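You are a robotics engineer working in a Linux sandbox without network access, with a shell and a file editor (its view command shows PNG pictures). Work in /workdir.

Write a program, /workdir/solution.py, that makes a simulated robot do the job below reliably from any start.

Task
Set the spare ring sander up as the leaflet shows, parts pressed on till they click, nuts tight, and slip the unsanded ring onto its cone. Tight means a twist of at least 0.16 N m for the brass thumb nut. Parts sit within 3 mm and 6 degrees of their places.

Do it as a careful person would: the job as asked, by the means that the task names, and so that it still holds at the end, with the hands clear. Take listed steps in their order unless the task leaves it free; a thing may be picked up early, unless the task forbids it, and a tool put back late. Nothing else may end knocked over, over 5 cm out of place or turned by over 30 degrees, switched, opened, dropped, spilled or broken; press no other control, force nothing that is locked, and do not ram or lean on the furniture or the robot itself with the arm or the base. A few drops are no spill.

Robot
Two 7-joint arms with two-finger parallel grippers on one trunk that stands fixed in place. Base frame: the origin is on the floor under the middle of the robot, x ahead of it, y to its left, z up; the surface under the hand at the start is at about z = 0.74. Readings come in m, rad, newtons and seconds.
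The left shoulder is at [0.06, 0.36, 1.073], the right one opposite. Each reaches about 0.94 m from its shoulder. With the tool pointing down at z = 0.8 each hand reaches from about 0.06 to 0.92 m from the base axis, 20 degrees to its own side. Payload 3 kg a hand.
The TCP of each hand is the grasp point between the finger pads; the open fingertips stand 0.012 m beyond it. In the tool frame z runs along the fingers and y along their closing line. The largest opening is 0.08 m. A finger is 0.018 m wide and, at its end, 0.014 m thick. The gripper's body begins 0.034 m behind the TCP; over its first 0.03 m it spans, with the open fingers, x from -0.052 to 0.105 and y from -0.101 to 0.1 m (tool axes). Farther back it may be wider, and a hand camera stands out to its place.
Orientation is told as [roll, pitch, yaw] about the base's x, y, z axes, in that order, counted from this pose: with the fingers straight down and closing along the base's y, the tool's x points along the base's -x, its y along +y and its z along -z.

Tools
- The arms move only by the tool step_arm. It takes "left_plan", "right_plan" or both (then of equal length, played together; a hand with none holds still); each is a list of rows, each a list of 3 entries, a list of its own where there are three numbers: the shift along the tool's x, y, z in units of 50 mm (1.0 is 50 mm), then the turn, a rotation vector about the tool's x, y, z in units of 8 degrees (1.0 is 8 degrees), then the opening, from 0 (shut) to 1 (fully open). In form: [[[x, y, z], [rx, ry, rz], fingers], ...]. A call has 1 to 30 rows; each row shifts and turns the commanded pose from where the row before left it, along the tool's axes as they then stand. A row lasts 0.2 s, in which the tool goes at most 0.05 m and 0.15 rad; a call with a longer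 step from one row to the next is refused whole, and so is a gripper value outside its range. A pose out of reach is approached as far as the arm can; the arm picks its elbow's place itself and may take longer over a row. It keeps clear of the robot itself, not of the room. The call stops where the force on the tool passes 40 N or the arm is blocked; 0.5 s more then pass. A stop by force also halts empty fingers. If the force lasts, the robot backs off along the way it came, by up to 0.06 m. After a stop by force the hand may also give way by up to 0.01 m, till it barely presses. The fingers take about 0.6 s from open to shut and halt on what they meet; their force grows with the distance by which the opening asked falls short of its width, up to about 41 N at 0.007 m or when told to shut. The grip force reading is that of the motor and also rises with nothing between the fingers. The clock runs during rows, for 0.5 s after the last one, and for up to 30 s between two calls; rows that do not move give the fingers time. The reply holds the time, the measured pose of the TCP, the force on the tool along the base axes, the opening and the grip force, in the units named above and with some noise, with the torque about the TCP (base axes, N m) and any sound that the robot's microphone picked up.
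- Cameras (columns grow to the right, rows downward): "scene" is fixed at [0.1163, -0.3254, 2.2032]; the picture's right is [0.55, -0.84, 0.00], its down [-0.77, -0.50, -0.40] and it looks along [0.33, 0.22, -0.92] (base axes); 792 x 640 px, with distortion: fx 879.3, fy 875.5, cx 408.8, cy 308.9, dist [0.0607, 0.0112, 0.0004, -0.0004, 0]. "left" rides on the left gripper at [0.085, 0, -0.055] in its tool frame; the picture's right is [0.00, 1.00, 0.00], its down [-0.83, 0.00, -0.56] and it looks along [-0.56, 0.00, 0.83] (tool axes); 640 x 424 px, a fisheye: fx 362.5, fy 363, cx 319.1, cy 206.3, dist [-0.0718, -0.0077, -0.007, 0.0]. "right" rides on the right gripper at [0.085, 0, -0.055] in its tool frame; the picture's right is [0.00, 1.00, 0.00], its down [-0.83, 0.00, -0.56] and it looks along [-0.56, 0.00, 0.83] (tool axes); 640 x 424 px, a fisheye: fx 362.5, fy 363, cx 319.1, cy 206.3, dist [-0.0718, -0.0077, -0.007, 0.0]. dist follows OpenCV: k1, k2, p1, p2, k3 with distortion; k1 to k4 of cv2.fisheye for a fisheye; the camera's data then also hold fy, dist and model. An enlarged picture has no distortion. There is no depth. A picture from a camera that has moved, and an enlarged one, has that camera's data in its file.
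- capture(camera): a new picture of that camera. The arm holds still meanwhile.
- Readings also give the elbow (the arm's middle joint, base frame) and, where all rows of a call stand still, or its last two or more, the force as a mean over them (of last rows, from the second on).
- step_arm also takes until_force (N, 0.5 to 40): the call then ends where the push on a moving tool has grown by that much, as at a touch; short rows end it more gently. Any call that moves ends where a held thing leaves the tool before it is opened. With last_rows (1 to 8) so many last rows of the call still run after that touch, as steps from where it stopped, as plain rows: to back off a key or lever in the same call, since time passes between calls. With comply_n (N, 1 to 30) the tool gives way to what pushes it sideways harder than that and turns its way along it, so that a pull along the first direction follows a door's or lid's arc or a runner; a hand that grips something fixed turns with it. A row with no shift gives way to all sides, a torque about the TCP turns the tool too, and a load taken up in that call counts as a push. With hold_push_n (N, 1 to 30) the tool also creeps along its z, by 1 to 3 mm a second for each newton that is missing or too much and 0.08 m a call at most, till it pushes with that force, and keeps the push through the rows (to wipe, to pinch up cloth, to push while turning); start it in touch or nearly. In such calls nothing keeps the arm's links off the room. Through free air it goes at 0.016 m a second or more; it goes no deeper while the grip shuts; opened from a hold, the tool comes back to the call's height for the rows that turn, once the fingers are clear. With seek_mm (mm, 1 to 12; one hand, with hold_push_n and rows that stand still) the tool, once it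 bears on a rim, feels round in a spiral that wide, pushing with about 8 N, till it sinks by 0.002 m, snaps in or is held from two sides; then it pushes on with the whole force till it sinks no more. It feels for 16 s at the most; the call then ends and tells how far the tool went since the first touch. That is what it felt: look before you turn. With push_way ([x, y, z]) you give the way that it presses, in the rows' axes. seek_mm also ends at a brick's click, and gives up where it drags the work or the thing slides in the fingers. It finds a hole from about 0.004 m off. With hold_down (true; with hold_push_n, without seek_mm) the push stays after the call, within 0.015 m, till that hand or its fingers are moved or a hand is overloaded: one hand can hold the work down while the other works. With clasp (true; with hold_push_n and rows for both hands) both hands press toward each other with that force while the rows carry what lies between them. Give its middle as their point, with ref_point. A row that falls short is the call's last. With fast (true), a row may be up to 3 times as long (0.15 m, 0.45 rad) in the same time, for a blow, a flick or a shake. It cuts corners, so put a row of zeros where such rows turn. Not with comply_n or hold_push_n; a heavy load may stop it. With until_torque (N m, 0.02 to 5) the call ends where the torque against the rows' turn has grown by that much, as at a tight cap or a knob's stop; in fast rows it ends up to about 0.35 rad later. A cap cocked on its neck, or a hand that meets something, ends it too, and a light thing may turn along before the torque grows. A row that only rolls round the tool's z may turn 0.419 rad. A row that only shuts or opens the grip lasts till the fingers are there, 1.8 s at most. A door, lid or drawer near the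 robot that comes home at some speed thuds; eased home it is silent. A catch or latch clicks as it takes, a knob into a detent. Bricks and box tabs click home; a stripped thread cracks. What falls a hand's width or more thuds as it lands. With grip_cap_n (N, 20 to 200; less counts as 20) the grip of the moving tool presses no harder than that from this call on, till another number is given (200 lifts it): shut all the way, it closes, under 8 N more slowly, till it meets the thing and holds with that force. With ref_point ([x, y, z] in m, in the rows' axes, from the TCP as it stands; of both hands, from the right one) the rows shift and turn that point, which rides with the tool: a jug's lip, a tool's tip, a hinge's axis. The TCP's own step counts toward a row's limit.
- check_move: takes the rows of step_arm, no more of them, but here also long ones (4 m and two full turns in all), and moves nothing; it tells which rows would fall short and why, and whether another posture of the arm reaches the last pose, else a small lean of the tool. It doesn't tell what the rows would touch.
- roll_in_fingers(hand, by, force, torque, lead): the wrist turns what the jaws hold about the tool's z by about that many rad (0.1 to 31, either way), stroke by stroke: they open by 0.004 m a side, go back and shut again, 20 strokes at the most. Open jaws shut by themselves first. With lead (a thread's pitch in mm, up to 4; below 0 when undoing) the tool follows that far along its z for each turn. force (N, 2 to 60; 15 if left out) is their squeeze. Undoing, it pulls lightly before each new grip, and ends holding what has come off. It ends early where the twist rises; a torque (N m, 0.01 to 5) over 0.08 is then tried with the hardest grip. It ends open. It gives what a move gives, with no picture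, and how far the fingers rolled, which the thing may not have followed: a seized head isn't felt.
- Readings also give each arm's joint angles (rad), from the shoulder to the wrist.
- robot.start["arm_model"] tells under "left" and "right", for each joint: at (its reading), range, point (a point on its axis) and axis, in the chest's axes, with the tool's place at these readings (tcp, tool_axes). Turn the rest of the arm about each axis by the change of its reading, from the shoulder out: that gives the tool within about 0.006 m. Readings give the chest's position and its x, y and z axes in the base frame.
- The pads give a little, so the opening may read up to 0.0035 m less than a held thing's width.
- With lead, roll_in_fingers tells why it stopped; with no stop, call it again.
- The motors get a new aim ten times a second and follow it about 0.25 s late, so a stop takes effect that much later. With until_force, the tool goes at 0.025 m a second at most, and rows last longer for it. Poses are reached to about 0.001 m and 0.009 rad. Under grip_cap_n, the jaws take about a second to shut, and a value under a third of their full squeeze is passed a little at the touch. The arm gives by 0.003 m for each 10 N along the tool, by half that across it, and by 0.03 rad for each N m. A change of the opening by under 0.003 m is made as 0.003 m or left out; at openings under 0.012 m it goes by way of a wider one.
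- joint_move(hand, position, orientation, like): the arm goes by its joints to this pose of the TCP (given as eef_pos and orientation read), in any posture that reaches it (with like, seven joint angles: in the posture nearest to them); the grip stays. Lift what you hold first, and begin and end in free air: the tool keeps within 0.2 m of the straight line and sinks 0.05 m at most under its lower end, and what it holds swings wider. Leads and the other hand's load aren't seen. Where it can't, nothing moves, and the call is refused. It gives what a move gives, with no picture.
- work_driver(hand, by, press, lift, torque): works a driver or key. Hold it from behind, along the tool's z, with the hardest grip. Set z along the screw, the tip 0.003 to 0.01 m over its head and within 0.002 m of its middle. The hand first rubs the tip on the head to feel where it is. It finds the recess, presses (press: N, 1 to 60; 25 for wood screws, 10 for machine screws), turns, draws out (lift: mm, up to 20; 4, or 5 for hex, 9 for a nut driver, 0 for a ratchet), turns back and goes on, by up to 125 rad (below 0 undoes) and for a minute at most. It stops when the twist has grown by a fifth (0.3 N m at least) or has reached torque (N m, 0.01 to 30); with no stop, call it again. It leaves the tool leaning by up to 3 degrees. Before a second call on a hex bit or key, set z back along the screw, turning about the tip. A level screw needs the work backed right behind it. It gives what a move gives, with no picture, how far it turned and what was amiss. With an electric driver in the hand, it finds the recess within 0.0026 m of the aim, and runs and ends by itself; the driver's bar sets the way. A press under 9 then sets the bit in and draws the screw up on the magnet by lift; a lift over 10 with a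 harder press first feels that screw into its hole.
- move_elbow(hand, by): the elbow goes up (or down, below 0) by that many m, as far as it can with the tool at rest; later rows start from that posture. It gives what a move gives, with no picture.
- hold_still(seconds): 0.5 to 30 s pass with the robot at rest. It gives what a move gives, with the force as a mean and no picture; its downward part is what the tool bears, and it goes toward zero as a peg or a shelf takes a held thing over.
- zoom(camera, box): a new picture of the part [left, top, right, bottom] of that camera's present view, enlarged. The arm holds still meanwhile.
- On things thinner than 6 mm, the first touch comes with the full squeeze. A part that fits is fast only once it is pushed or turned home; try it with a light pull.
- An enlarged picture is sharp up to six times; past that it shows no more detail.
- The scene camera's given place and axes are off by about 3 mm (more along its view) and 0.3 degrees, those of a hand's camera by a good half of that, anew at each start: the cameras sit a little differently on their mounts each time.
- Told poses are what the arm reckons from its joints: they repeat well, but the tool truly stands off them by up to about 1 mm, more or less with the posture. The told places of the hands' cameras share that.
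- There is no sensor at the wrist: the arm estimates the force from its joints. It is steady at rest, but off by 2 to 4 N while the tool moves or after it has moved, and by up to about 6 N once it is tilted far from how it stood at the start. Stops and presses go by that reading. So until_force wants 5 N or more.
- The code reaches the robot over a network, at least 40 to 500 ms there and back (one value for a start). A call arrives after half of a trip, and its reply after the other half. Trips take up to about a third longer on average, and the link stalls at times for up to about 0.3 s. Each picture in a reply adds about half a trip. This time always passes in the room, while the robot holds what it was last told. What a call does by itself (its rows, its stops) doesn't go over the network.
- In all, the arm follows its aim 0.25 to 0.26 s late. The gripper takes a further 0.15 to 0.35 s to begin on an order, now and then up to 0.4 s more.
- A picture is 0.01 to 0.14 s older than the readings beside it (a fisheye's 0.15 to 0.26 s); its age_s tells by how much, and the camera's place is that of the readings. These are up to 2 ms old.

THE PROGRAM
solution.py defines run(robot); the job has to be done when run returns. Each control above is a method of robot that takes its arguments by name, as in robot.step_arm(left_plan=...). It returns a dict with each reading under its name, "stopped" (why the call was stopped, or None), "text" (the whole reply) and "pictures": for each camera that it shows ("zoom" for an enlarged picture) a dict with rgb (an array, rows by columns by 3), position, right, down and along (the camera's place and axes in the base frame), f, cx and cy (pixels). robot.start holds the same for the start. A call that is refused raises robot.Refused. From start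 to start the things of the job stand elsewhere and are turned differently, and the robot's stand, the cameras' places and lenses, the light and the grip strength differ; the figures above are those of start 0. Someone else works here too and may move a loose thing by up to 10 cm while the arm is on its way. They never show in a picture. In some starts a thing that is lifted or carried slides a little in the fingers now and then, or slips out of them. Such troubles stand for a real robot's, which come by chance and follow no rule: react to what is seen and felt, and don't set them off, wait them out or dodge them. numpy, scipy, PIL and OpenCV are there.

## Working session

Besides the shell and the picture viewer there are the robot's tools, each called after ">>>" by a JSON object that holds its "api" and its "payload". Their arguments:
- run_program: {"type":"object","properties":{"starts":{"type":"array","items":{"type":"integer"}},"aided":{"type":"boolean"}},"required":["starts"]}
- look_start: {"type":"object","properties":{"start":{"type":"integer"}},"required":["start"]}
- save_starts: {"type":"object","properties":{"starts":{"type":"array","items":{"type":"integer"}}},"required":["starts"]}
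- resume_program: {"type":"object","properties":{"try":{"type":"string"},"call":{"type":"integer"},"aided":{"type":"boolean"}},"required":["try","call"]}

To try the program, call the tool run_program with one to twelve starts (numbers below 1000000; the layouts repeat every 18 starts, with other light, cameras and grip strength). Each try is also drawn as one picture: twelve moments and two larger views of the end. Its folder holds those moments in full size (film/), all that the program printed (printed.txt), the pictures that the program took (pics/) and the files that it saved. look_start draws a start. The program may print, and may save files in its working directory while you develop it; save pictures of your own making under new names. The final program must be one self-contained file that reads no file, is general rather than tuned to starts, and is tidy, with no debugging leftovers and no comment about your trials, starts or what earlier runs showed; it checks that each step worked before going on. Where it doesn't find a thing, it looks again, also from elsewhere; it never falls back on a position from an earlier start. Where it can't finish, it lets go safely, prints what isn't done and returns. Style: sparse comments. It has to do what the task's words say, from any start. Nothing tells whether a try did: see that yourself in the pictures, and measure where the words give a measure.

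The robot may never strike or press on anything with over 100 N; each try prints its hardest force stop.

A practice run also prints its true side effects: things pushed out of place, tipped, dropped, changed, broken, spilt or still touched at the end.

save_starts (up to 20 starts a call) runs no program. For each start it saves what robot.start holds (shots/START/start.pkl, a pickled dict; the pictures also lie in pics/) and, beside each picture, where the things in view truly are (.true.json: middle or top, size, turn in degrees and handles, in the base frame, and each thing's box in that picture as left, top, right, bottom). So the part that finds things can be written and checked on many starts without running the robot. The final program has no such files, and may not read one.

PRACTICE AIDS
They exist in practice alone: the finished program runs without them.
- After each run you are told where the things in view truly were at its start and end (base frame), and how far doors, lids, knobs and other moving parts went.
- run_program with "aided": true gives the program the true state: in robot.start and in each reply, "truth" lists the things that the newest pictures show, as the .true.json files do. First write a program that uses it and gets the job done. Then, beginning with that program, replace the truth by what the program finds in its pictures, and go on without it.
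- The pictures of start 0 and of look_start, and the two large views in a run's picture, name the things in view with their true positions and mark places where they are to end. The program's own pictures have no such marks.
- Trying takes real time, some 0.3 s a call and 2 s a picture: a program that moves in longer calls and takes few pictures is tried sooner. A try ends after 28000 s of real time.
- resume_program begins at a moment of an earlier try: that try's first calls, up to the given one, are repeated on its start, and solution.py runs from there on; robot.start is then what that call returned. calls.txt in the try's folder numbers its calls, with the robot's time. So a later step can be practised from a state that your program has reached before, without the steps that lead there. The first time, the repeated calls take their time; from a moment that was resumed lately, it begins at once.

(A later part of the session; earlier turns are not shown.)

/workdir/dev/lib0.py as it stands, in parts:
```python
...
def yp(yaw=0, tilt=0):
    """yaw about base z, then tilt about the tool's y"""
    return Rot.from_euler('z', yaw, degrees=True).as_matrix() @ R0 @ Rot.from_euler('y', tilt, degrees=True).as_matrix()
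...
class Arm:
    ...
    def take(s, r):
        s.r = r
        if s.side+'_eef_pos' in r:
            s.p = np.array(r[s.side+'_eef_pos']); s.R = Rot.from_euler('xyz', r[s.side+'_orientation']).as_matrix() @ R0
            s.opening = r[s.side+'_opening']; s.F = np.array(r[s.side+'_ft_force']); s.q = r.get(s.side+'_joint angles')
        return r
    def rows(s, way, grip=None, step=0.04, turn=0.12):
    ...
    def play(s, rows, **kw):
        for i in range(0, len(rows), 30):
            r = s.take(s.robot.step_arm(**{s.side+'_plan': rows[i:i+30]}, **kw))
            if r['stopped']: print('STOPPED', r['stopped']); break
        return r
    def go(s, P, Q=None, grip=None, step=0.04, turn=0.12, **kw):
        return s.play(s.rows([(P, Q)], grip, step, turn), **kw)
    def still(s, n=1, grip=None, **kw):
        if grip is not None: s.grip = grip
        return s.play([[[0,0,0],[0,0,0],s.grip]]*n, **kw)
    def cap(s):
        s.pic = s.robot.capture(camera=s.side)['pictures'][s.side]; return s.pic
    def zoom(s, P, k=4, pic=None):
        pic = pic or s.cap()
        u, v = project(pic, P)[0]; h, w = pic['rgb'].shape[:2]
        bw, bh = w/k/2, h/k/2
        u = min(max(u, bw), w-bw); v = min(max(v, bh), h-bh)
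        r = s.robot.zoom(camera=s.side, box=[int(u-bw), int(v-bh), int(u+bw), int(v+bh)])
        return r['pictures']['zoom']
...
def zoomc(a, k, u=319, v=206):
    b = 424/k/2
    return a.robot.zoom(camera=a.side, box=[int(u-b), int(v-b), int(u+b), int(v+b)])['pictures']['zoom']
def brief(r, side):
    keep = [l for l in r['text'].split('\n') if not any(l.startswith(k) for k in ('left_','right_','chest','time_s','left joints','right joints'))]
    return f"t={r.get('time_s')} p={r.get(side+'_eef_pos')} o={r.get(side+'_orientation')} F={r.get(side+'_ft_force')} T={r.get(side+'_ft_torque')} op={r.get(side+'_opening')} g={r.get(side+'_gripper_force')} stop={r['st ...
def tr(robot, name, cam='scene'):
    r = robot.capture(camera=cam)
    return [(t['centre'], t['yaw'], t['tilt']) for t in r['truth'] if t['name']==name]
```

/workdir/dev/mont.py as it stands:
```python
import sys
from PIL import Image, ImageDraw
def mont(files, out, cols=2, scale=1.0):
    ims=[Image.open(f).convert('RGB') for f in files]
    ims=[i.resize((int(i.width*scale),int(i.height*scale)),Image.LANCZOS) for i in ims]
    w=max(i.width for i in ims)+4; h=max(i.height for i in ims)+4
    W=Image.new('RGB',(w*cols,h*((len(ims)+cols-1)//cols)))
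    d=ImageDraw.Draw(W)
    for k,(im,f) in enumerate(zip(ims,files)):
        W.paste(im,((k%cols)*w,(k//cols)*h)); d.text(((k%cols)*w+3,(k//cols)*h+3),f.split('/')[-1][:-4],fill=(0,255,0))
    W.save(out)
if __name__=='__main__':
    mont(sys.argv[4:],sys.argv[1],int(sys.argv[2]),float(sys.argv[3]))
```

View /workdir/pics/m.png

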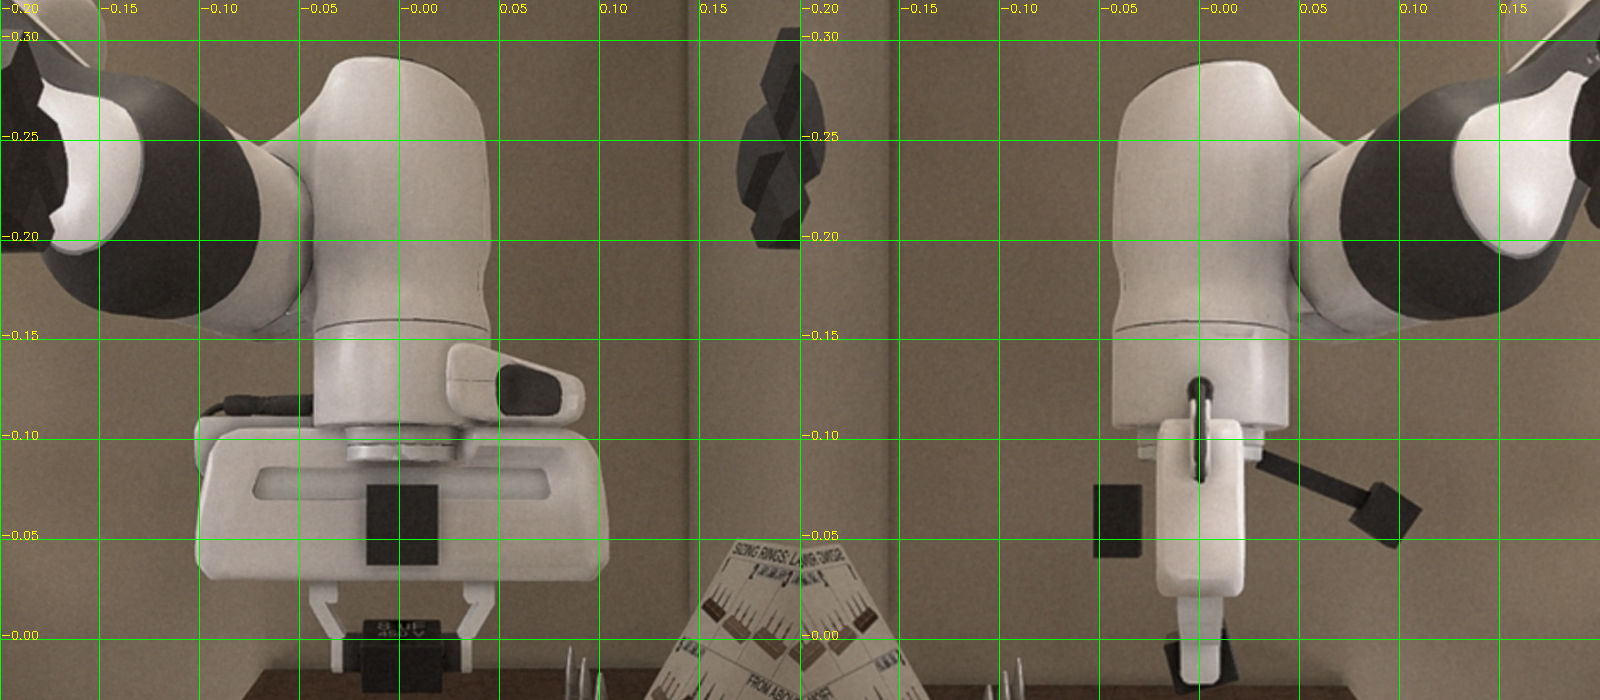

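```bash
cd /workdir
cat > dev/e4.py <<'E'
def run(robot):
    L, Rr = Arm(robot,'left'), Arm(robot,'right')
    def say(tag,a=L): print(tag, brief(a.r,a.side))
    F=np.array([0.737,0.0497,0])
    Rr.go([0.45,-0.45,1.12], yp(0))
    c=np.array([0.82,0.389,0.753]); yaw=-22+90
    R=yp(yaw,-30)
    g=c+[0,0,0.0045]-0.005*np.array([np.cos(np.radians(yaw)),np.sin(np.radians(yaw)),0])
    L.go(g+[0,0,0.1],R,grip=0.75); L.go(g,R); L.still(1,grip=0); say('shut')
    L.go(c+[0,0,0.15]); L.go([0.43,0.28,0.88],yp(90,0)); L.go([0.43,0.28,0.80],yp(90,58)); say('tilt')
    L.go([0.43,0.28,0.768]); L.go([0.43,0.28,0.75],until_force=5,step=0.002); say('touch')
    L.still(1,grip=0.75); say('open')
    L.go(L.p+[0,0,0.08]); L.go([0.43,0.28,0.86],yp(0,0),grip=0.6)
    t=tr(robot,'black capacitor','left'); print(t)
    c=np.array(t[0][0])
    L.go([c[0],c[1],0.74+0.027],yp(0,0)); L.still(1,grip=0); say('shut')
    L.go(L.p+[0,0,0.25]); 
    L.go(F+[0,0,1.0],yp(-90,0)); L.go(F+[0,0,0.908+0.027+0.004],yp(-90,0)); L.still(2); say('above socket'); L.cap(); zoomc(L,2,319,300)
    L.go(F+[0,0,0.92],until_force=6,step=0.002); say('touch')
    L.still(10,hold_push_n=15); say('push15')
    L.still(10,hold_push_n=28); say('push28')
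    L.still(1,grip=0.5); L.go(L.p+[0,0,0.08]); print(tr(robot,'black capacitor','left'))
    # cover
    c=np.array([0.794,0.223,0.761]); R=yp(61)
    L.go([c[0],c[1],1.0],R,grip=0.85); L.go([c[0],c[1],0.9]); L.cap()
    R=yp(61,-12)
    L.go([c[0],c[1],0.768],R); say('at'); L.still(1,grip=0); say('shut')
    L.go(L.p+[0.02,0.04,0.02]); L.go(L.p+[0,0,0.22]); say('up'); 
    L.go(F+[0,0,1.02],yp(-90,-12)); L.go(F+[0,0,0.957+0.028+0.004]); L.still(2); say('above studs'); L.cap()
    L.go(F+[0,0,0.92],until_force=6,step=0.003); say('touch')
    L.still(10,hold_push_n=15); say('push15')
    L.still(1,grip=0.85); L.go(L.p+[0,0,0.08]); print(tr(robot,'capacitor cover','left'))
    # nut
    c=np.array([0.723,0.422,0.748])
    L.go([c[0],c[1],1.0],yp(0),grip=0.5); L.go([c[0],c[1],0.7565]); say('at'); L.still(1,grip=0); say('shut')
    L.go(L.p+[0,0,0.25]); S=F+[0,0.0365,0]
    L.go(S+[0,0,1.0],yp(-90)); L.go(S+[0,0,0.957+0.0165+0.003]); L.still(2); say('above stud'); zoomc(L,3,319,330)
    L.go(S+[0,0,0.95],until_force=5,step=0.002); say('touch'); print(tr(robot,'brass thumb nut','left'))
    for i in range(3):
        L.take(robot.roll_in_fingers(hand='left',by=12,lead=1.0,torque=0.2)); say('roll'); print(tr(robot,'brass thumb nut','left'))
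E
cat dev/lib0.py dev/e4.py > solution.py
```

```text
(no output)
```

>>> {"api": "run_program", "payload": {"starts": [0], "aided": true}}

```text
start 0: the program ran to its end; ended at 243 s after 59 calls; force stops 1, the hardest at 40 N; side effects: none; picture: runs/006_start0/film.png
truly, at the start (base frame, m): blue dust pan middle [0.694, -0.442, 0.758], turned -9.0 degrees; unsanded ring middle [0.562, -0.33, 0.759], turned 90.0 degrees; steel flange middle [0.562, 0.17, 0.765], turned -90.0 degrees; emery drum middle [0.562, 0.355, 0.774], turned -90.0 degrees; hard felt wheel middle [0.562, 0.23, 0.772], turned -90.0 degrees; steel flange middle [0.562, 0.295, 0.765], turned -90.0 degrees; capacitor cover middle [0.794, 0.223, 0.761], turned 61.0 degrees; steel taper middle [0.562, -0.027, 0.76], turned -118.0 degrees; sandpaper cone middle [0.562, -0.18, 0.761], turned 90.0 degrees; brass clamp ring middle [0.562, -0.275, 0.762], turned -180.0 degrees; black locking collar middle [0.562, 0.105, 0.761], turned 0.0 degrees; black capacitor middle [0.82, 0.389, 0.753], turned -22.0 degrees; brass thumb nut middle [0.723, 0.422, 0.748], turned 116.0 degrees; brass thumb nut middle [0.367, 0.169, 0.748], turned 14.0 degrees
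truly, at the end (base frame, m): blue dust pan middle [0.694, -0.442, 0.758], turned -9.0 degrees; unsanded ring middle [0.562, -0.33, 0.759], turned 90.0 degrees; steel flange middle [0.562, 0.17, 0.765], turned -90.0 degrees; emery drum middle [0.562, 0.355, 0.774], turned -90.0 degrees; hard felt wheel middle [0.562, 0.23, 0.772], turned -90.0 degrees; steel flange middle [0.562, 0.295, 0.765], turned -90.0 degrees; capacitor cover middle [0.794, 0.223, 0.761], turned 61.0 degrees; steel taper middle [0.562, -0.027, 0.76], turned -118.0 degrees; sandpaper cone middle [0.562, -0.18, 0.761], turned 90.0 degrees; brass clamp ring middle [0.562, -0.275, 0.762], turned -180.0 degrees; black locking collar middle [0.562, 0.105, 0.761], turned 0.0 degrees; black capacitor middle [0.737, 0.05, 0.918], turned -90.0 degrees; brass thumb nut middle [0.737, 0.087, 0.952], turned 126.0 degrees; brass thumb nut middle [0.367, 0.169, 0.748], turned 14.0 degrees; leaflet middle [0.939, -0.25, 0.873], turned -87.0 degrees
 so far: 1, the hardest at 40 N', "stopped in row 17 (left hand): the force on the tool changed by as much as was asked; the commanded pose now lies on the row's line, as far along as the tool got"]
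push15 t=77.1 p=[0.7371, 0.0488, 0.9477] o=[0.002, -0.208, -1.564] F=[-3.0, 4.0, 15.0] T=[0.26, 0.27, 0.11] op=0.0 g=31.8 stop=None ['stops so far: 1, the hardest at 40 N']
[([0.794, 0.223, 0.761], 61.0, 0)]
at t=86.9 p=[0.7232, 0.4229, 0.7558] o=[0.0, -0.003, -0.002] F=[1.0, 0.3, 1.3] T=[-0.01, 0.18, 0.15] op=0.04 g=0.0 stop=None ['stops so far: 1, the hardest at 40 N']
shut t=88.3 p=[0.7228, 0.423, 0.7553] o=[0.0, -0.003, -0.002] F=[1.5, -0.4, 0.7] T=[0.07, 0.24, 0.18] op=0.0227 g=41.6 stop=None ['stops so far: 1, the hardest at 40 N']
above stud t=96.2 p=[0.7369, 0.086, 0.9754] o=[0.005, -0.003, -1.571] F=[0.1, -1.1, -0.9] T=[0.23, 0.09, 0.03] op=0.0227 g=41.1 stop=None ['stops so far: 1, the hardest at 40 N']
STOPPED stopped in row 8 (left hand): the force on the tool changed by as much as was asked; the commanded pose now lies on the row's line, as far along as the tool got
touch t=99.0 p=[0.7371, 0.0867, 0.9653] o=[0.003, -0.003, -1.571] F=[0.5, 0.6, 0.2] T=[-0.11, 0.1, 0.22] op=0.0227 g=41.4 stop=stopped in row 8 (left hand): the force on the tool changed by as much as was asked; the commanded pose now lies on the row's line, as far along as the tool got ['stops so far: 1, the hardest at 40 N', "stopped in row 8 (left hand): the force on the tool changed by as much as was asked; the commanded pose now lies on the row's line, as far along as the tool got"]
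[([0.737, 0.087, 0.958], 27.0, 0), ([0.367, 0.169, 0.748], 14.0, 0)]
roll t=149.4 p=[0.737, 0.087, 0.9637] o=[-0.002, -0.007, -1.014] F=[0.7, -0.8, -1.2] T=[0.08, 0.06, 0.16] op=0.0359 g=0.0 stop=None ['stops so far: 1, the hardest at 40 N', 'fingers rolled: 12.008', 'strokes: 6']
[([0.737, 0.087, 0.956], 62.0, 0), ([0.367, 0.169, 0.748], 14.0, 0)]
roll t=191.7 p=[0.7367, 0.0869, 0.9622] o=[0.007, -0.005, 2.687] F=[1.0, 0.1, -1.0] T=[0.06, 0.17, 0.2] op=0.0359 g=0.0 stop=None ['stops so far: 1, the hardest at 40 N', 'fingers rolled: 12.008', 'strokes: 5']
[([0.737, 0.087, 0.954], 94.0, 0), ([0.367, 0.169, 0.748], 14.0, 0)]
roll t=242.1 p=[0.7372, 0.0867, 0.9612] o=[-0.011, -0.01, -3.041] F=[-0.5, 0.6, 0.6] T=[-0.29, -0.11, 0.13] op=0.0359 g=0.1 stop=None ['stops so far: 1, the hardest at 40 N', 'fingers rolled: 12.008', 'strokes: 5']
[([0.737, 0.087, 0.952], 126.0, 0), ([0.367, 0.169, 0.748], 14.0, 0)]
```

```bash
cd /workdir; sed -e 's/; the commanded pose now lies[^]]*//' -e 's/stopped in row/row/' -e 's/the force on the tool changed by as much as was asked/UF/' runs/006_start0/printed.txt | grep -v ^STOPPED | cut -c1-420 | head -22;  python3 dev/mont.py pics/m.png 3 0.7 $(ls runs/006_start0/pics/*.png | grep -v 000_ | head -9); cat runs/006_start0/calls.txt | tr '\n' ';' | cut -c1-3000
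```

```text
shut t=7.8 p=[0.8181, 0.3849, 0.7575] o=[-0.002, -0.525, 1.189] F=[-2.1, -0.9, 0.1] T=[0.07, -0.05, 0.03] op=0.04 g=40.9 stop=None []
tilt t=15.2 p=[0.4307, 0.2797, 0.8015] o=[-0.004, 1.009, 1.58] F=[0.8, 0.4, -0.8] T=[0.08, 0.16, 0.23] op=0.04 g=40.4 stop=None []
touch t=18.0 p=[0.4295, 0.2797, 0.7612] o=[0.0, 1.007, 1.574] F=[0.3, 0.0, -0.8] T=[-0.03, 0.13, 0.2] op=0.04 g=40.9 stop=row 5 (left hand): UF]
open t=19.2 p=[0.4295, 0.2797, 0.7612] o=[0.0, 1.007, 1.574] F=[0.3, 0.1, -1.0] T=[-0.03, 0.15, 0.19] op=0.0599 g=0.0 stop=None []
[([0.43, 0.275, 0.756], 0.0, 0)]
shut t=28.1 p=[0.4286, 0.275, 0.767] o=[-0.005, 0.0, 0.005] F=[0.4, -0.9, 0.1] T=[-0.05, 0.12, 0.09] op=0.0251 g=41.0 stop=None []
above socket t=36.2 p=[0.7369, 0.051, 0.9388] o=[-0.002, 0.005, -1.567] F=[1.6, -0.5, 0.4] T=[0.12, 0.16, 0.05] op=0.0251 g=41.2 stop=None []
touch t=38.9 p=[0.7366, 0.0505, 0.9346] o=[-0.002, 0.004, -1.567] F=[1.9, -0.8, 0.7] T=[0.18, 0.13, 0.13] op=0.0251 g=40.9 stop=row 5 (left hand): UF]
push15 t=41.7 p=[0.7369, 0.0506, 0.9338] o=[0.001, 0.004, -1.567] F=[-3.6, 1.6, 13.8] T=[0.24, 0.2, 0.11] op=0.0251 g=41.1 stop=None []
push28 t=44.5 p=[0.737, 0.0509, 0.929] o=[0.001, -0.002, -1.567] F=[-9.8, 4.2, 27.5] T=[0.12, 0.27, 0.22] op=0.0251 g=40.6 stop=None ['heard: snap']
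[([0.737, 0.05, 0.918], -90.0, 0)]
at t=57.0 p=[0.7946, 0.2253, 0.8338] o=[-0.005, -0.098, 1.065] F=[0.2, 1.6, 2.2] T=[-0.18, 0.23, 0.02] op=0.0683 g=0.0 stop=row 4 (left hand): the force on the tool passed its limit at 40 N (the readings are from after the stop); the commanded pose is now the measured one ['stops so far: 1, the hardest at 40 N', 'stopped in row 4 (left hand): the force on the tool passed its limit at 40 N (the readings are from after
shut t=58.8 p=[0.7946, 0.2249, 0.8339] o=[-0.005, -0.096, 1.063] F=[0.1, -0.3, 0.8] T=[0.01, 0.18, 0.1] op=0.0 g=32.0 stop=None ['stops so far: 1, the hardest at 40 N']
up t=61.9 p=[0.8145, 0.2652, 1.0754] o=[-0.003, -0.099, 1.065] F=[2.1, -0.2, -0.5] T=[0.04, 0.24, 0.07] op=0.0 g=32.0 stop=None ['stops so far: 1, the hardest at 40 N']
above studs t=69.7 p=[0.7367, 0.0491, 0.9895] o=[0.0, -0.209, -1.564] F=[1.1, 1.1, -1.1] T=[-0.32, 0.09, -0.08] op=0.0 g=31.6 stop=None ['stops so far: 1, the hardest at 40 N']
touch t=74.3 p=[0.737, 0.0488, 0.9478] o=[0.0, -0.208, -1.564] F=[2.0, 0.2, 1.1] T=[0.12, 0.12, 0.12] op=0.0 g=32.3 stop=row 17 (left hand): UF]
push15 t=77.1 p=[0.7371, 0.0488, 0.9477] o=[0.002, -0.208, -1.564] F=[-3.0, 4.0, 15.0] T=[0.26, 0.27, 0.11] op=0.0 g=31.8 stop=None ['stops so far: 1, the hardest at 40 N']
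[([0.794, 0.223, 0.761], 61.0, 0)]
at t=86.9 p=[0.7232, 0.4229, 0.7558] o=[0.0, -0.003, -0.002] F=[1.0, 0.3, 1.3] T=[-0.01, 0.18, 0.15] op=0.04 g=0.0 stop=None ['stops so far: 1, the hardest at 40 N']
shut t=88.3 p=[0.7228, 0.423, 0.7553] o=[0.0, -0.003, -0.002] F=[1.5, -0.4, 0.7] T=[0.07, 0.24, 0.18] op=0.0227 g=41.6 stop=None ['stops so far: 1, the hardest at 40 N']
above stud t=96.2 p=[0.7369, 0.086, 0.9754] o=[0.005, -0.003, -1.571] F=[0.1, -1.1, -0.9] T=[0.23, 0.09, 0.03] op=0.0227 g=41.1 stop=None ['stops so far: 1, the hardest at 40 N']
touch t=99.0 p=[0.7371, 0.0867, 0.9653] o=[0.003, -0.003, -1.571] F=[0.5, 0.6, 0.2] T=[-0.11, 0.1, 0.22] op=0.0227 g=41.4 stop=row 8 (left hand): UF]
1 1.9 s step_arm;2 4.9 s step_arm;3 6.4 s step_arm;4 7.8 s step_arm;5 9.4 s step_arm;6 12.6 s step_arm;7 15.2 s step_arm;8 16.2 s step_arm;9 18.0 s step_arm;10 19.2 s step_arm;11 20.4 s step_arm;12 24.4 s step_arm;13 24.6 s capture;14 26.2 s step_arm;15 28.1 s step_arm;16 30.2 s step_arm;17 33.8 s step_arm;18 35.0 s step_arm;19 36.2 s step_arm;20 36.5 s capture;21 36.9 s zoom;22 38.9 s step_arm;23 41.7 s step_arm;24 44.5 s step_arm;25 46.7 s step_arm;26 48.1 s step_arm;27 48.4 s capture;28 53.7 s step_arm;29 55.1 s step_arm;30 55.4 s capture;31 57.0 s step_arm;32 58.8 s step_arm;33 59.9 s step_arm;34 61.9 s step_arm;35 67.2 s step_arm;36 68.5 s step_arm;37 69.7 s step_arm;38 70.0 s capture;39 74.3 s step_arm;40 77.1 s step_arm;41 79.3 s step_arm;42 80.7 s step_arm;43 81.0 s capture;44 84.7 s step_arm;45 86.9 s step_arm;46 88.3 s step_arm;47 90.5 s step_arm;48 94.0 s step_arm;49 95.0 s step_arm;50 96.2 s step_arm;51 96.5 s zoom;52 99.0 s step_arm;53 99.3 s capture;54 149.4 s roll_in_fingers;55 149.7 s capture;56 191.7 s roll_in_fingers;57 192.0 s capture;58 242.1 s roll_in_fingers;59 242.4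 s capture;
```

View /workdir/pics/m.png

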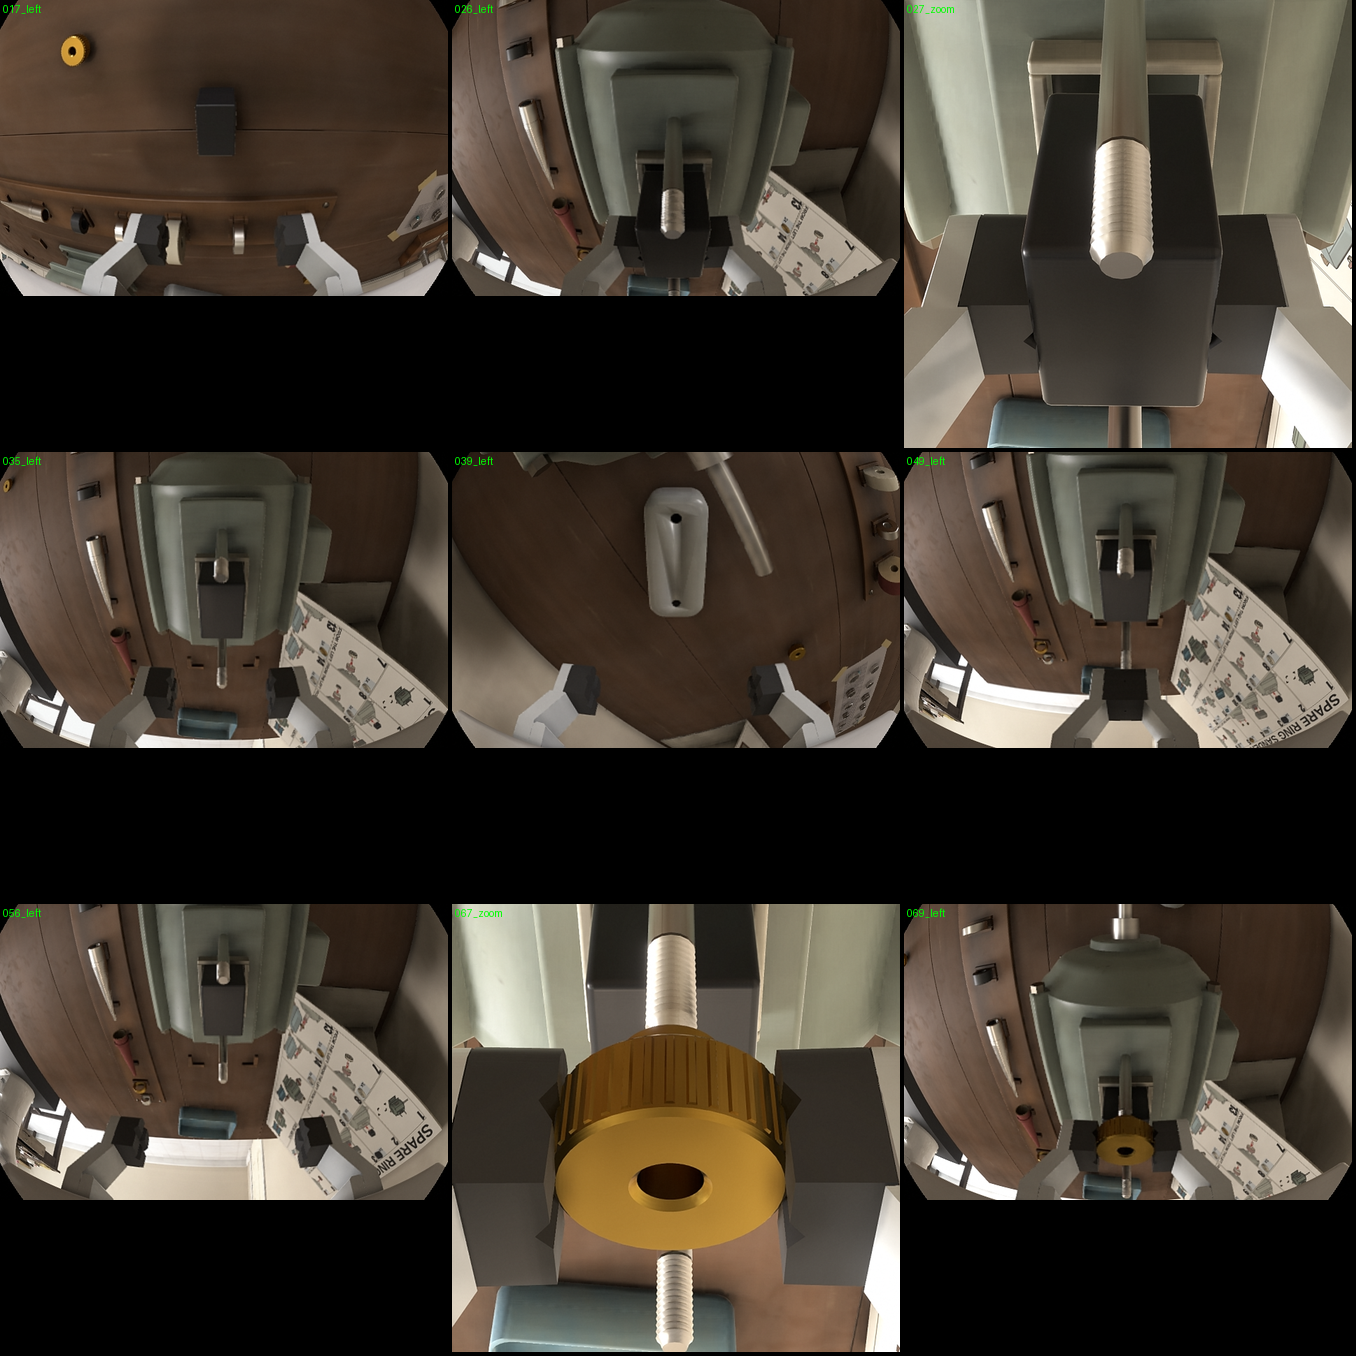

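```bash
cd /workdir
cat > dev/e5.py <<'E'
T0=time.time()
def run(robot):
    L, Rr = Arm(robot,'left'), Arm(robot,'right')
    def say(tag,a=L): print(tag, 'W%.0f'%(time.time()-T0), brief(a.r,a.side).replace('the force on the tool changed by as much as was asked','UF').replace("; the commanded pose now lies on the row's line, as far along as the tool got",''))
    th=robot.start['truth']; d=[t for t in th if t['name']=='emery drum'][0]['centre']
    F=np.array([d[0]+0.175,d[1]-0.305,0]); 
    cov=[t for t in th if t['name']=='capacitor cover'][0]
    def slide(a,name,c,sgn,tilt,off,w,start,end,press):
        R=yp(-90*sgn,tilt); e=np.array([0,sgn,0.]); c=np.array(c)+[F[0]-0.175,F[1],0]
        g=c+off*e+[0,0,0.002]
        a.play(a.rows([([a.p[0],a.p[1],0.92],None),([g[0],g[1],0.9],R),(g+[0,0,0.02],R)],grip=min(1,(w+0.016)/0.08)))
        a.go(g,R); a.still(1,grip=0); say(name+' shut',a); h=a.p-c
        S=F+[0,0,0.828]+h
        a.play(a.rows([([g[0],g[1],0.9],R),(S+e*(start+0.01)+[0,0,0.06],R),(S+e*(start+0.01),R)])); a.go(S+e*(start+0.005),R); say('pre',a)
        print([(t['centre'],t['yaw'],t['tilt']) for t in robot.zoom(camera=a.side,box=[169,120,469,420])['truth'] if t['name']==name])
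        a.go(S+e*(end-0.004),R,until_force=8,step=0.004); say('touch',a); print('  along',(a.p-S)@e)
        for f in press:
            a.still(6,hold_push_n=f,push_way=list(-e@a.R)); say(f'push{f}',a); print('  along',(a.p-S)@e)
        a.still(1,grip=min(1,(w+0.012)/0.08)); a.go(a.p-0.06*a.R[:,2]); say('clear',a)
        print([(t['centre'],t['yaw'],t['tilt']) for t in robot.capture(camera=a.side)['truth'] if t['name']==name])
    if cov['yaw']==60:
        Rr.go([0.45,-0.45,1.12], yp(0))
        slide(L,'steel flange',[0,0.245,0.7645],1,-25,0.002,0.033,0.187,0.115,[10])
        slide(L,'emery drum',[0,0.305,0.7745],1,-15,0.003,0.053,0.192,0.130,[10])
        slide(L,'hard felt wheel',[0,0.18,0.7715],1,0,0.004,0.047,0.189,0.147,[10])
        slide(L,'steel flange',[0,0.12,0.7645],1,0,0.006,0.033,0.187,0.159,[10])
        slide(L,'black locking collar',[0,0.055,0.761],1,0,0.004,0.026,0.189,0.171,[12,20,29])
    elif cov['yaw']==-140:
        L.go([0.45,0.45,1.12], yp(0))
        slide(Rr,'steel taper',[0,-0.0095-0.022,0.76],-1,-20,0.0,0.023,0.123+0.022,0.118,[12,20,29])
        slide(Rr,'sandpaper cone',[0,-0.175-0.030,0.761],-1,-10,0.0,0.027,0.237+0.03,0.14,[12,20,29])
        slide(Rr,'brass clamp ring',[0,-0.325,0.762],-1,0,0.006,0.028,0.25,0.15,[12,20,29])
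        slide(Rr,'unsanded ring',[0,-0.38,0.759],-1,0,0.005,0.022,0.25,0.16,[6])
    else:
        Rr.go([0.45,-0.45,1.12], yp(0))
        c=np.array(cov['centre']); R=yp(cov['yaw'])
        L.go([c[0],c[1],1.0],R,grip=0.85); L.go([c[0],c[1],0.770],R); L.still(1,grip=0); say('shut')
        L.go(L.p+[0,0,0.25]); L.go(F+[0,0,1.02],yp(-90)); L.go(F+[0,0,0.957+0.03+0.004]); L.still(2); say('above studs'); L.cap()
        L.go(F+[0,0,0.92],until_force=6,step=0.004); say('touch')
        L.still(6,hold_push_n=12); say('push12'); L.still(6,hold_push_n=25); say('push25')
        L.still(1,grip=0.85); L.go(L.p+[0,0,0.08]); print(tr(robot,'capacitor cover','left'))
        c=np.array([0.787,0.201,0.748])+[0,0,0]
        L.go([c[0],c[1]+0.05,1.0],yp(-70),grip=0.45); L.go([c[0],c[1]+0.05,0.78],yp(-70)); L.go([c[0],c[1],0.7555]); say('at'); L.still(1,grip=0); say('shut')
        L.go(L.p+[0,0.05,0.02]); L.go(L.p+[0,0,0.22]); S=F+[0,0.0365,0]
        L.go(S+[0,0,1.0],yp(70)); L.go(S+[0,0,0.957+0.0155+0.003]); L.still(2); say('above stud')
        L.go(S+[0,0,0.95],until_force=5,step=0.002); say('touch'); print(tr(robot,'brass thumb nut','left'))
        L.still(1,grip=0.42)
        for i in range(9):
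            L.still(1,grip=0.0,grip_cap_n=20); say('grip')
            L.play([[[0,0,0.4/6.283*0.02],[0,0,0.4/np.radians(8)],0]]*13,until_torque=0.12); say('turn')
            if L.r['stopped']: break
            L.play([[[0,0,0],[0,0,0],0.42]]+[[[0,0,0],[0,0,-0.4/np.radians(8)],0.42]]*13); say('back')
        print(tr(robot,'brass thumb nut','left'))
        L.still(1,grip=0.42,grip_cap_n=200)
        L.take(robot.roll_in_fingers(hand='left',by=6,lead=1.0,torque=0.2)); say('roll'); print(tr(robot,'brass thumb nut','left'))
        L.take(robot.roll_in_fingers(hand='left',by=6,lead=1.0,torque=0.3)); say('roll'); print(tr(robot,'brass thumb nut','left'))
E
cat dev/lib0.py dev/e5.py > solution.py
```

```text
(no output)
```

>>> {"api": "run_program", "payload": {"starts": [5,7,15], "aided": true}}

```text
start 5: the program ran to its end; ended at 88 s after 58 calls; force stops 4, the hardest at 56 N; side effects: none; picture: runs/007_start5/film.png
truly, at the start (base frame, m): blue dust pan middle [0.626, -0.516, 0.758], turned -54.0 degrees; unsanded ring middle [0.562, -0.38, 0.759], turned 90.0 degrees; steel flange middle [0.562, 0.12, 0.765], turned -90.0 degrees; emery drum middle [0.562, 0.305, 0.774], turned -90.0 degrees; hard felt wheel middle [0.562, 0.18, 0.772], turned -90.0 degrees; steel flange middle [0.562, 0.245, 0.765], turned -90.0 degrees; capacitor cover middle [0.79, 0.275, 0.761], turned 60.0 degrees; steel taper middle [0.562, -0.077, 0.76], turned -118.0 degrees; sandpaper cone middle [0.562, -0.23, 0.761], turned 90.0 degrees; brass clamp ring middle [0.562, -0.325, 0.762], turned -180.0 degrees; black locking collar middle [0.562, 0.055, 0.761], turned 0.0 degrees; black capacitor middle [0.773, 0.436, 0.753], turned -154.0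 degrees; brass thumb nut middle [0.634, 0.275, 0.748], turned 13.0 degrees; brass thumb nut middle [0.693, 0.329, 0.748], turned 163.0 degrees
truly, at the end (base frame, m): blue dust pan middle [0.626, -0.516, 0.758], turned -54.0 degrees; unsanded ring middle [0.562, -0.38, 0.759], turned 90.0 degrees; emery drum middle [0.737, 0.121, 0.828], turned -180.0 degrees; steel flange middle [0.562, 0.245, 0.765], turned -90.0 degrees; capacitor cover middle [0.79, 0.275, 0.761], turned 60.0 degrees; steel taper middle [0.562, -0.077, 0.76], turned -118.0 degrees; sandpaper cone middle [0.562, -0.23, 0.761], turned 90.0 degrees; brass clamp ring middle [0.562, -0.325, 0.762], turned -180.0 degrees; black locking collar middle [0.562, 0.055, 0.761], turned 0.0 degrees; brass thumb nut middle [0.634, 0.275, 0.748], turned 13.0 degrees; brass thumb nut middle [0.693, 0.329, 0.748], turned 163.0 degrees
, -1.569] F=[-0.5, 1.6, -1.5] T=[-0.26, -0.11, 0.0] op=0.0446 g=0.0 stop=None ['stops so far: 2, the hardest at 46 N']
[([0.737, 0.152, 0.828], -180.0, 90), ([0.562, 0.245, 0.765], -90.0, 90)]
black locking collar shut W211 t=75.8 p=[0.5622, 0.0601, 0.7626] o=[0.0, 0.0, -1.571] F=[1.0, 2.5, 2.1] T=[-0.18, 0.8, -0.17] op=0.0324 g=49.4 stop=None ['stops so far: 2, the hardest at 46 N']
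STOPPED stopped in row 2 (left hand): the force on the tool passed its limit at 56 N (the readings are from after the stop); the commanded pose is now the measured one
STOPPED stopped in row 2 (left hand): the force on the tool passed its limit at 44 N (the readings are from after the stop); the commanded pose is now the measured one
pre W217 t=77.8 p=[0.5622, 0.0602, 0.7627] o=[-0.003, -0.005, -1.571] F=[-1.9, 0.3, 2.1] T=[-0.09, 0.38, -0.27] op=0.0324 g=48.7 stop=stopped in row 2 (left hand): the force on the tool passed its limit at 44 N (the readings are from after the stop); the commanded pose is now the measured one ['stops so far: 4, the hardest at 56 N', 'stopped in row 2 (left hand): the force on the tool passed its limit at 44 N (the readings are from after the stop); the commanded pose is now the measured one']
[([0.562, 0.055, 0.761], 0.0, 90)]
STOPPED stopped in row 3 (left hand): the force on the tool changed by as much as was asked; the commanded pose now lies on the row's line, as far along as the tool got
touch W223 t=79.3 p=[0.5622, 0.0602, 0.7627] o=[-0.003, -0.005, -1.571] F=[-3.3, 1.0, 0.4] T=[0.0, -1.04, 0.12] op=0.0322 g=48.8 stop=stopped in row 3 (left hand): UF ['stops so far: 4, the hardest at 56 N', "stopped in row 3 (left hand): UF"]
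  along 0.055099999999999996
push12 W228 t=81.2 p=[0.5623, 0.0601, 0.7626] o=[-0.005, 0.0, -1.571] F=[-6.2, 10.8, 2.0] T=[0.09, -1.0, -0.01] op=0.0322 g=48.9 stop=None ['stops so far: 4, the hardest at 56 N']
  along 0.055
push20 W233 t=83.0 p=[0.5623, 0.06, 0.7626] o=[-0.007, 0.005, -1.571] F=[-7.7, 20.9, 4.4] T=[0.24, -0.95, -0.14] op=0.0322 g=48.8 stop=None ['stops so far: 4, the hardest at 56 N']
  along 0.0549
push29 W238 t=84.9 p=[0.5623, 0.0599, 0.7625] o=[-0.009, 0.01, -1.571] F=[-8.9, 29.1, 8.6] T=[0.08, 0.17, -0.55] op=0.0322 g=49.3 stop=None ['stops so far: 4, the hardest at 56 N']
  along 0.0548
clear W245 t=87.6 p=[0.5624, 0.0468, 0.8225] o=[-0.005, -0.005, -1.571] F=[-0.8, 0.7, 0.0] T=[-0.05, -0.27, 0.04] op=0.0383 g=0.0 stop=None ['stops so far: 4, the hardest at 56 N']
[([0.562, 0.055, 0.761], 0.0, 90)]

start 7: the program ran to its end; ended at 67 s after 51 calls; force stops 8, the hardest at 56 N; side effects: none; picture: runs/007_start7/film.png
truly, at the start (base frame, m): blue dust pan middle [0.651, -0.475, 0.758], turned -164.0 degrees; unsanded ring middle [0.562, -0.33, 0.759], turned 90.0 degrees; steel flange middle [0.562, 0.17, 0.765], turned -90.0 degrees; emery drum middle [0.562, 0.355, 0.774], turned -90.0 degrees; hard felt wheel middle [0.562, 0.23, 0.772], turned -90.0 degrees; steel flange middle [0.562, 0.295, 0.765], turned -90.0 degrees; capacitor cover middle [0.735, 0.466, 0.761], turned -140.0 degrees; steel taper middle [0.562, -0.027, 0.76], turned -118.0 degrees; sandpaper cone middle [0.562, -0.18, 0.761], turned 90.0 degrees; brass clamp ring middle [0.562, -0.275, 0.762], turned -180.0 degrees; black locking collar middle [0.562, 0.105, 0.761], turned 0.0 degrees; black capacitor middle [0.823, 0.303, 0.753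], turned -154.0 degrees; brass thumb nut middle [0.738, 0.311, 0.748], turned -46.0 degrees; brass thumb nut middle [0.673, 0.182, 0.748], turned -178.0 degrees
truly, at the end (base frame, m): blue dust pan middle [0.651, -0.475, 0.758], turned -164.0 degrees; unsanded ring middle [0.562, -0.33, 0.759], turned 90.0 degrees; steel flange middle [0.562, 0.17, 0.765], turned -90.0 degrees; emery drum middle [0.562, 0.355, 0.774], turned -90.0 degrees; hard felt wheel middle [0.562, 0.23, 0.772], turned -90.0 degrees; steel flange middle [0.562, 0.295, 0.765], turned -90.0 degrees; capacitor cover middle [0.735, 0.466, 0.761], turned -140.0 degrees; steel taper middle [0.562, -0.027, 0.76], turned -118.0 degrees; sandpaper cone middle [0.562, -0.18, 0.761], turned 90.0 degrees; brass clamp ring middle [0.562, -0.275, 0.762], turned -180.0 degrees; black locking collar middle [0.562, 0.105, 0.761], turned 0.0 degrees; black capacitor middle [0.823, 0.303, 0.753], turned -154.0 degrees; brass thumb nut middle [0.738, 0.311, 0.748], turned -46.0 degrees; brass thumb nut middle [0.673, 0.182, 0.748], turned -178.0 degrees; leaflet middle [0.936, -0.305, 0.873], turned -90.0 degrees; large plain band middle [0.552, 0.624, 0.745], turned -50.0 degrees
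7637] o=[0.017, 0.017, 1.569] F=[-3.5, -20.8, -1.0] T=[-0.62, -0.84, 0.11] op=0.0347 g=43.1 stop=None ['stops so far: 6, the hardest at 56 N']
  along 0.32470000000000004
push29 W114 t=51.1 p=[0.5616, -0.2801, 0.7634] o=[0.017, 0.023, 1.567] F=[-5.8, -30.4, 4.0] T=[-0.4, 0.52, 0.44] op=0.0347 g=42.9 stop=None ['stops so far: 6, the hardest at 56 N']
  along 0.32480000000000003
clear W119 t=54.3 p=[0.563, -0.266, 0.8231] o=[0.016, 0.007, 1.567] F=[0.2, 1.1, -1.7] T=[-0.01, 0.06, -0.1] op=0.0398 g=0.0 stop=None ['stops so far: 6, the hardest at 56 N']
[([0.562, -0.275, 0.762], -180.0, 90)]
unsanded ring shut W129 t=58.7 p=[0.5613, -0.3347, 0.7604] o=[0.0, -0.005, 1.571] F=[-2.0, 0.3, 0.3] T=[0.18, 0.34, 0.26] op=0.0295 g=43.0 stop=None ['stops so far: 6, the hardest at 56 N']
STOPPED stopped in row 2 (right hand): the force on the tool passed its limit at 48 N (the readings are from after the stop); the commanded pose is now the measured one
STOPPED stopped in row 2 (right hand): the force on the tool passed its limit at 50 N (the readings are from after the stop); the commanded pose is now the measured one
pre W133 t=60.6 p=[0.5615, -0.3345, 0.7604] o=[0.016, 0.002, 1.569] F=[-3.1, -1.3, -1.8] T=[0.16, 0.77, 0.13] op=0.0295 g=42.7 stop=stopped in row 2 (right hand): the force on the tool passed its limit at 50 N (the readings are from after the stop); the commanded pose is now the measured one ['stops so far: 8, the hardest at 56 N', 'stopped in row 2 (right hand): the force on the tool passed its limit at 50 N (the readings are from after the stop); the commanded pose is now the measured one']
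[([0.562, -0.33, 0.759], 90.0, 90)]
STOPPED stopped in row 3 (right hand): the force on the tool changed by as much as was asked; the commanded pose now lies on the row's line, as far along as the tool got
touch W137 t=61.9 p=[0.5615, -0.3345, 0.7604] o=[0.018, 0.0, 1.569] F=[-2.1, 0.3, -2.5] T=[-0.24, -0.19, -0.19] op=0.0295 g=43.3 stop=stopped in row 3 (right hand): UF ['stops so far: 8, the hardest at 56 N', "stopped in row 3 (right hand): UF"]
  along 0.3798
push6 W141 t=63.6 p=[0.5615, -0.3345, 0.7604] o=[0.016, 0.003, 1.569] F=[-3.5, -4.3, -2.6] T=[-0.24, -0.4, -0.06] op=0.0295 g=42.8 stop=None ['stops so far: 8, the hardest at 56 N']
  along 0.3798
clear W146 t=66.4 p=[0.5624, -0.3317, 0.8197] o=[0.016, 0.002, 1.567] F=[-0.9, 1.8, -0.6] T=[-0.18, 0.0, -0.07] op=0.0345 g=0.1 stop=None ['stops so far: 8, the hardest at 56 N']
[([0.562, -0.33, 0.759], 90.0, 90)]

start 15: the program ran to its end; ended at 134 s after 38 calls; force stops 1, the hardest at 40 N; side effects: none; picture: runs/007_start15/film.png
truly, at the start (base frame, m): blue dust pan middle [0.734, -0.508, 0.758], turned -80.0 degrees; unsanded ring middle [0.562, -0.38, 0.759], turned 90.0 degrees; steel flange middle [0.562, 0.12, 0.765], turned -90.0 degrees; emery drum middle [0.562, 0.305, 0.774], turned -90.0 degrees; hard felt wheel middle [0.562, 0.18, 0.772], turned -90.0 degrees; steel flange middle [0.562, 0.245, 0.765], turned -90.0 degrees; capacitor cover middle [0.754, 0.335, 0.761], turned -68.0 degrees; steel taper middle [0.562, -0.077, 0.76], turned -118.0 degrees; sandpaper cone middle [0.562, -0.23, 0.761], turned 90.0 degrees; brass clamp ring middle [0.562, -0.325, 0.762], turned -180.0 degrees; black locking collar middle [0.562, 0.055, 0.761], turned 0.0 degrees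; black capacitor middle [0.508, 0.436, 0.753], turned -15.0 degrees; brass thumb nut middle [0.787, 0.201, 0.748], turned -81.0 degrees; brass thumb nut middle [0.843, 0.118, 0.748], turned 133.0 degrees
truly, at the end (base frame, m): blue dust pan middle [0.734, -0.508, 0.758], turned -80.0 degrees; unsanded ring middle [0.562, -0.38, 0.759], turned 90.0 degrees; steel flange middle [0.562, 0.12, 0.765], turned -90.0 degrees; emery drum middle [0.562, 0.305, 0.774], turned -90.0 degrees; hard felt wheel middle [0.562, 0.18, 0.772], turned -90.0 degrees; steel flange middle [0.562, 0.245, 0.765], turned -90.0 degrees; capacitor cover middle [0.738, -0.001, 0.923], turned -90.0 degrees; steel taper middle [0.562, -0.077, 0.76], turned -118.0 degrees; sandpaper cone middle [0.562, -0.23, 0.761], turned 90.0 degrees; brass clamp ring middle [0.562, -0.325, 0.762], turned -180.0 degrees; black locking collar middle [0.562, 0.055, 0.761], turned 0.0 degrees; black capacitor middle [0.508, 0.436, 0.753], turned -15.0 degrees; brass thumb nut middle [0.791, 0.201, 0.748], turned -108.0 degrees; brass thumb nut middle [0.843, 0.118, 0.748], turned 133.0 degrees; leaflet middle [0.943, -0.267, 0.873], turned -88.0 degrees
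est at 40 N']
above stud W106 t=44.3 p=[0.7362, 0.0364, 0.9754] o=[0.003, 0.002, 1.222] F=[-0.4, -0.6, -1.1] T=[0.18, 0.05, -0.06] op=0.0 g=32.9 stop=None ['stops so far: 1, the hardest at 40 N']
STOPPED stopped in row 5 (left hand): the force on the tool changed by as much as was asked; the commanded pose now lies on the row's line, as far along as the tool got
touch W108 t=46.0 p=[0.7364, 0.0358, 0.9702] o=[0.003, 0.002, 1.222] F=[0.3, 0.3, 0.7] T=[0.13, 0.11, 0.04] op=0.0 g=32.6 stop=stopped in row 5 (left hand): UF ['stops so far: 1, the hardest at 40 N', "stopped in row 5 (left hand): UF"]
[([0.791, 0.201, 0.748], -108.0, 0)]
grip W116 t=50.5 p=[0.7368, 0.036, 0.9703] o=[0.003, 0.002, 1.222] F=[0.7, -0.1, -0.2] T=[0.1, 0.12, -0.02] op=0.0 g=24.3 stop=None ['stops so far: 1, the hardest at 40 N']
turn W122 t=54.2 p=[0.7361, 0.0363, 0.9703] o=[0.0, -0.003, 2.295] F=[0.8, 1.1, 2.1] T=[-0.01, 0.18, -0.02] op=0.0 g=24.1 stop=None ['stops so far: 1, the hardest at 40 N']
back W128 t=58.2 p=[0.7367, 0.037, 0.9686] o=[0.002, 0.0, 1.229] F=[-0.1, 0.4, -0.4] T=[0.06, -0.01, 0.05] op=0.0339 g=0.1 stop=None ['stops so far: 1, the hardest at 40 N']
grip W134 t=61.4 p=[0.737, 0.0368, 0.9691] o=[0.002, 0.0, 1.224] F=[0.6, 0.3, -0.6] T=[0.06, 0.07, 0.06] op=0.0054 g=21.5 stop=None ['stops so far: 1, the hardest at 40 N']
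STOPPED stopped in row 10 (left hand): the torque grew by the amount asked; the commanded pose is now the measured one
turn W140 t=64.5 p=[0.7366, 0.0363, 0.9691] o=[-0.001, 0.011, -2.239] F=[0.5, 0.9, 0.9] T=[-0.04, 0.23, 0.15] op=0.0054 g=21.0 stop=stopped in row 10 (left hand): the torque grew by the amount asked; the commanded pose is now the measured one ['stops so far: 1, the hardest at 40 N', 'stopped in row 10 (left hand): the torque grew by the amount asked; the commanded pose is now the measured one']
[([0.791, 0.201, 0.748], -108.0, 0), ([0.843, 0.118, 0.748], 133.0, 0)]
roll W208 t=104.3 p=[0.7377, 0.0373, 0.9677] o=[-0.009, 0.012, -1.958] F=[-0.4, -1.0, -0.3] T=[0.15, -0.04, 0.09] op=0.0125 g=0.1 stop=None ['stops so far: 1, the hardest at 40 N', 'fingers rolled: 6.004', 'strokes: 4']
[([0.791, 0.201, 0.748], -108.0, 0), ([0.843, 0.118, 0.748], 133.0, 0)]
roll W270 t=134.0 p=[0.7371, 0.0365, 0.9681] o=[0.0, 0.016, -1.672] F=[0.3, 0.3, -0.4] T=[0.01, 0.04, -0.04] op=0.0125 g=0.0 stop=None ['stops so far: 1, the hardest at 40 N', 'fingers rolled: 6.004', 'strokes: 4']
[([0.791, 0.201, 0.748], -108.0, 0), ([0.843, 0.118, 0.748], 133.0, 0)]
```

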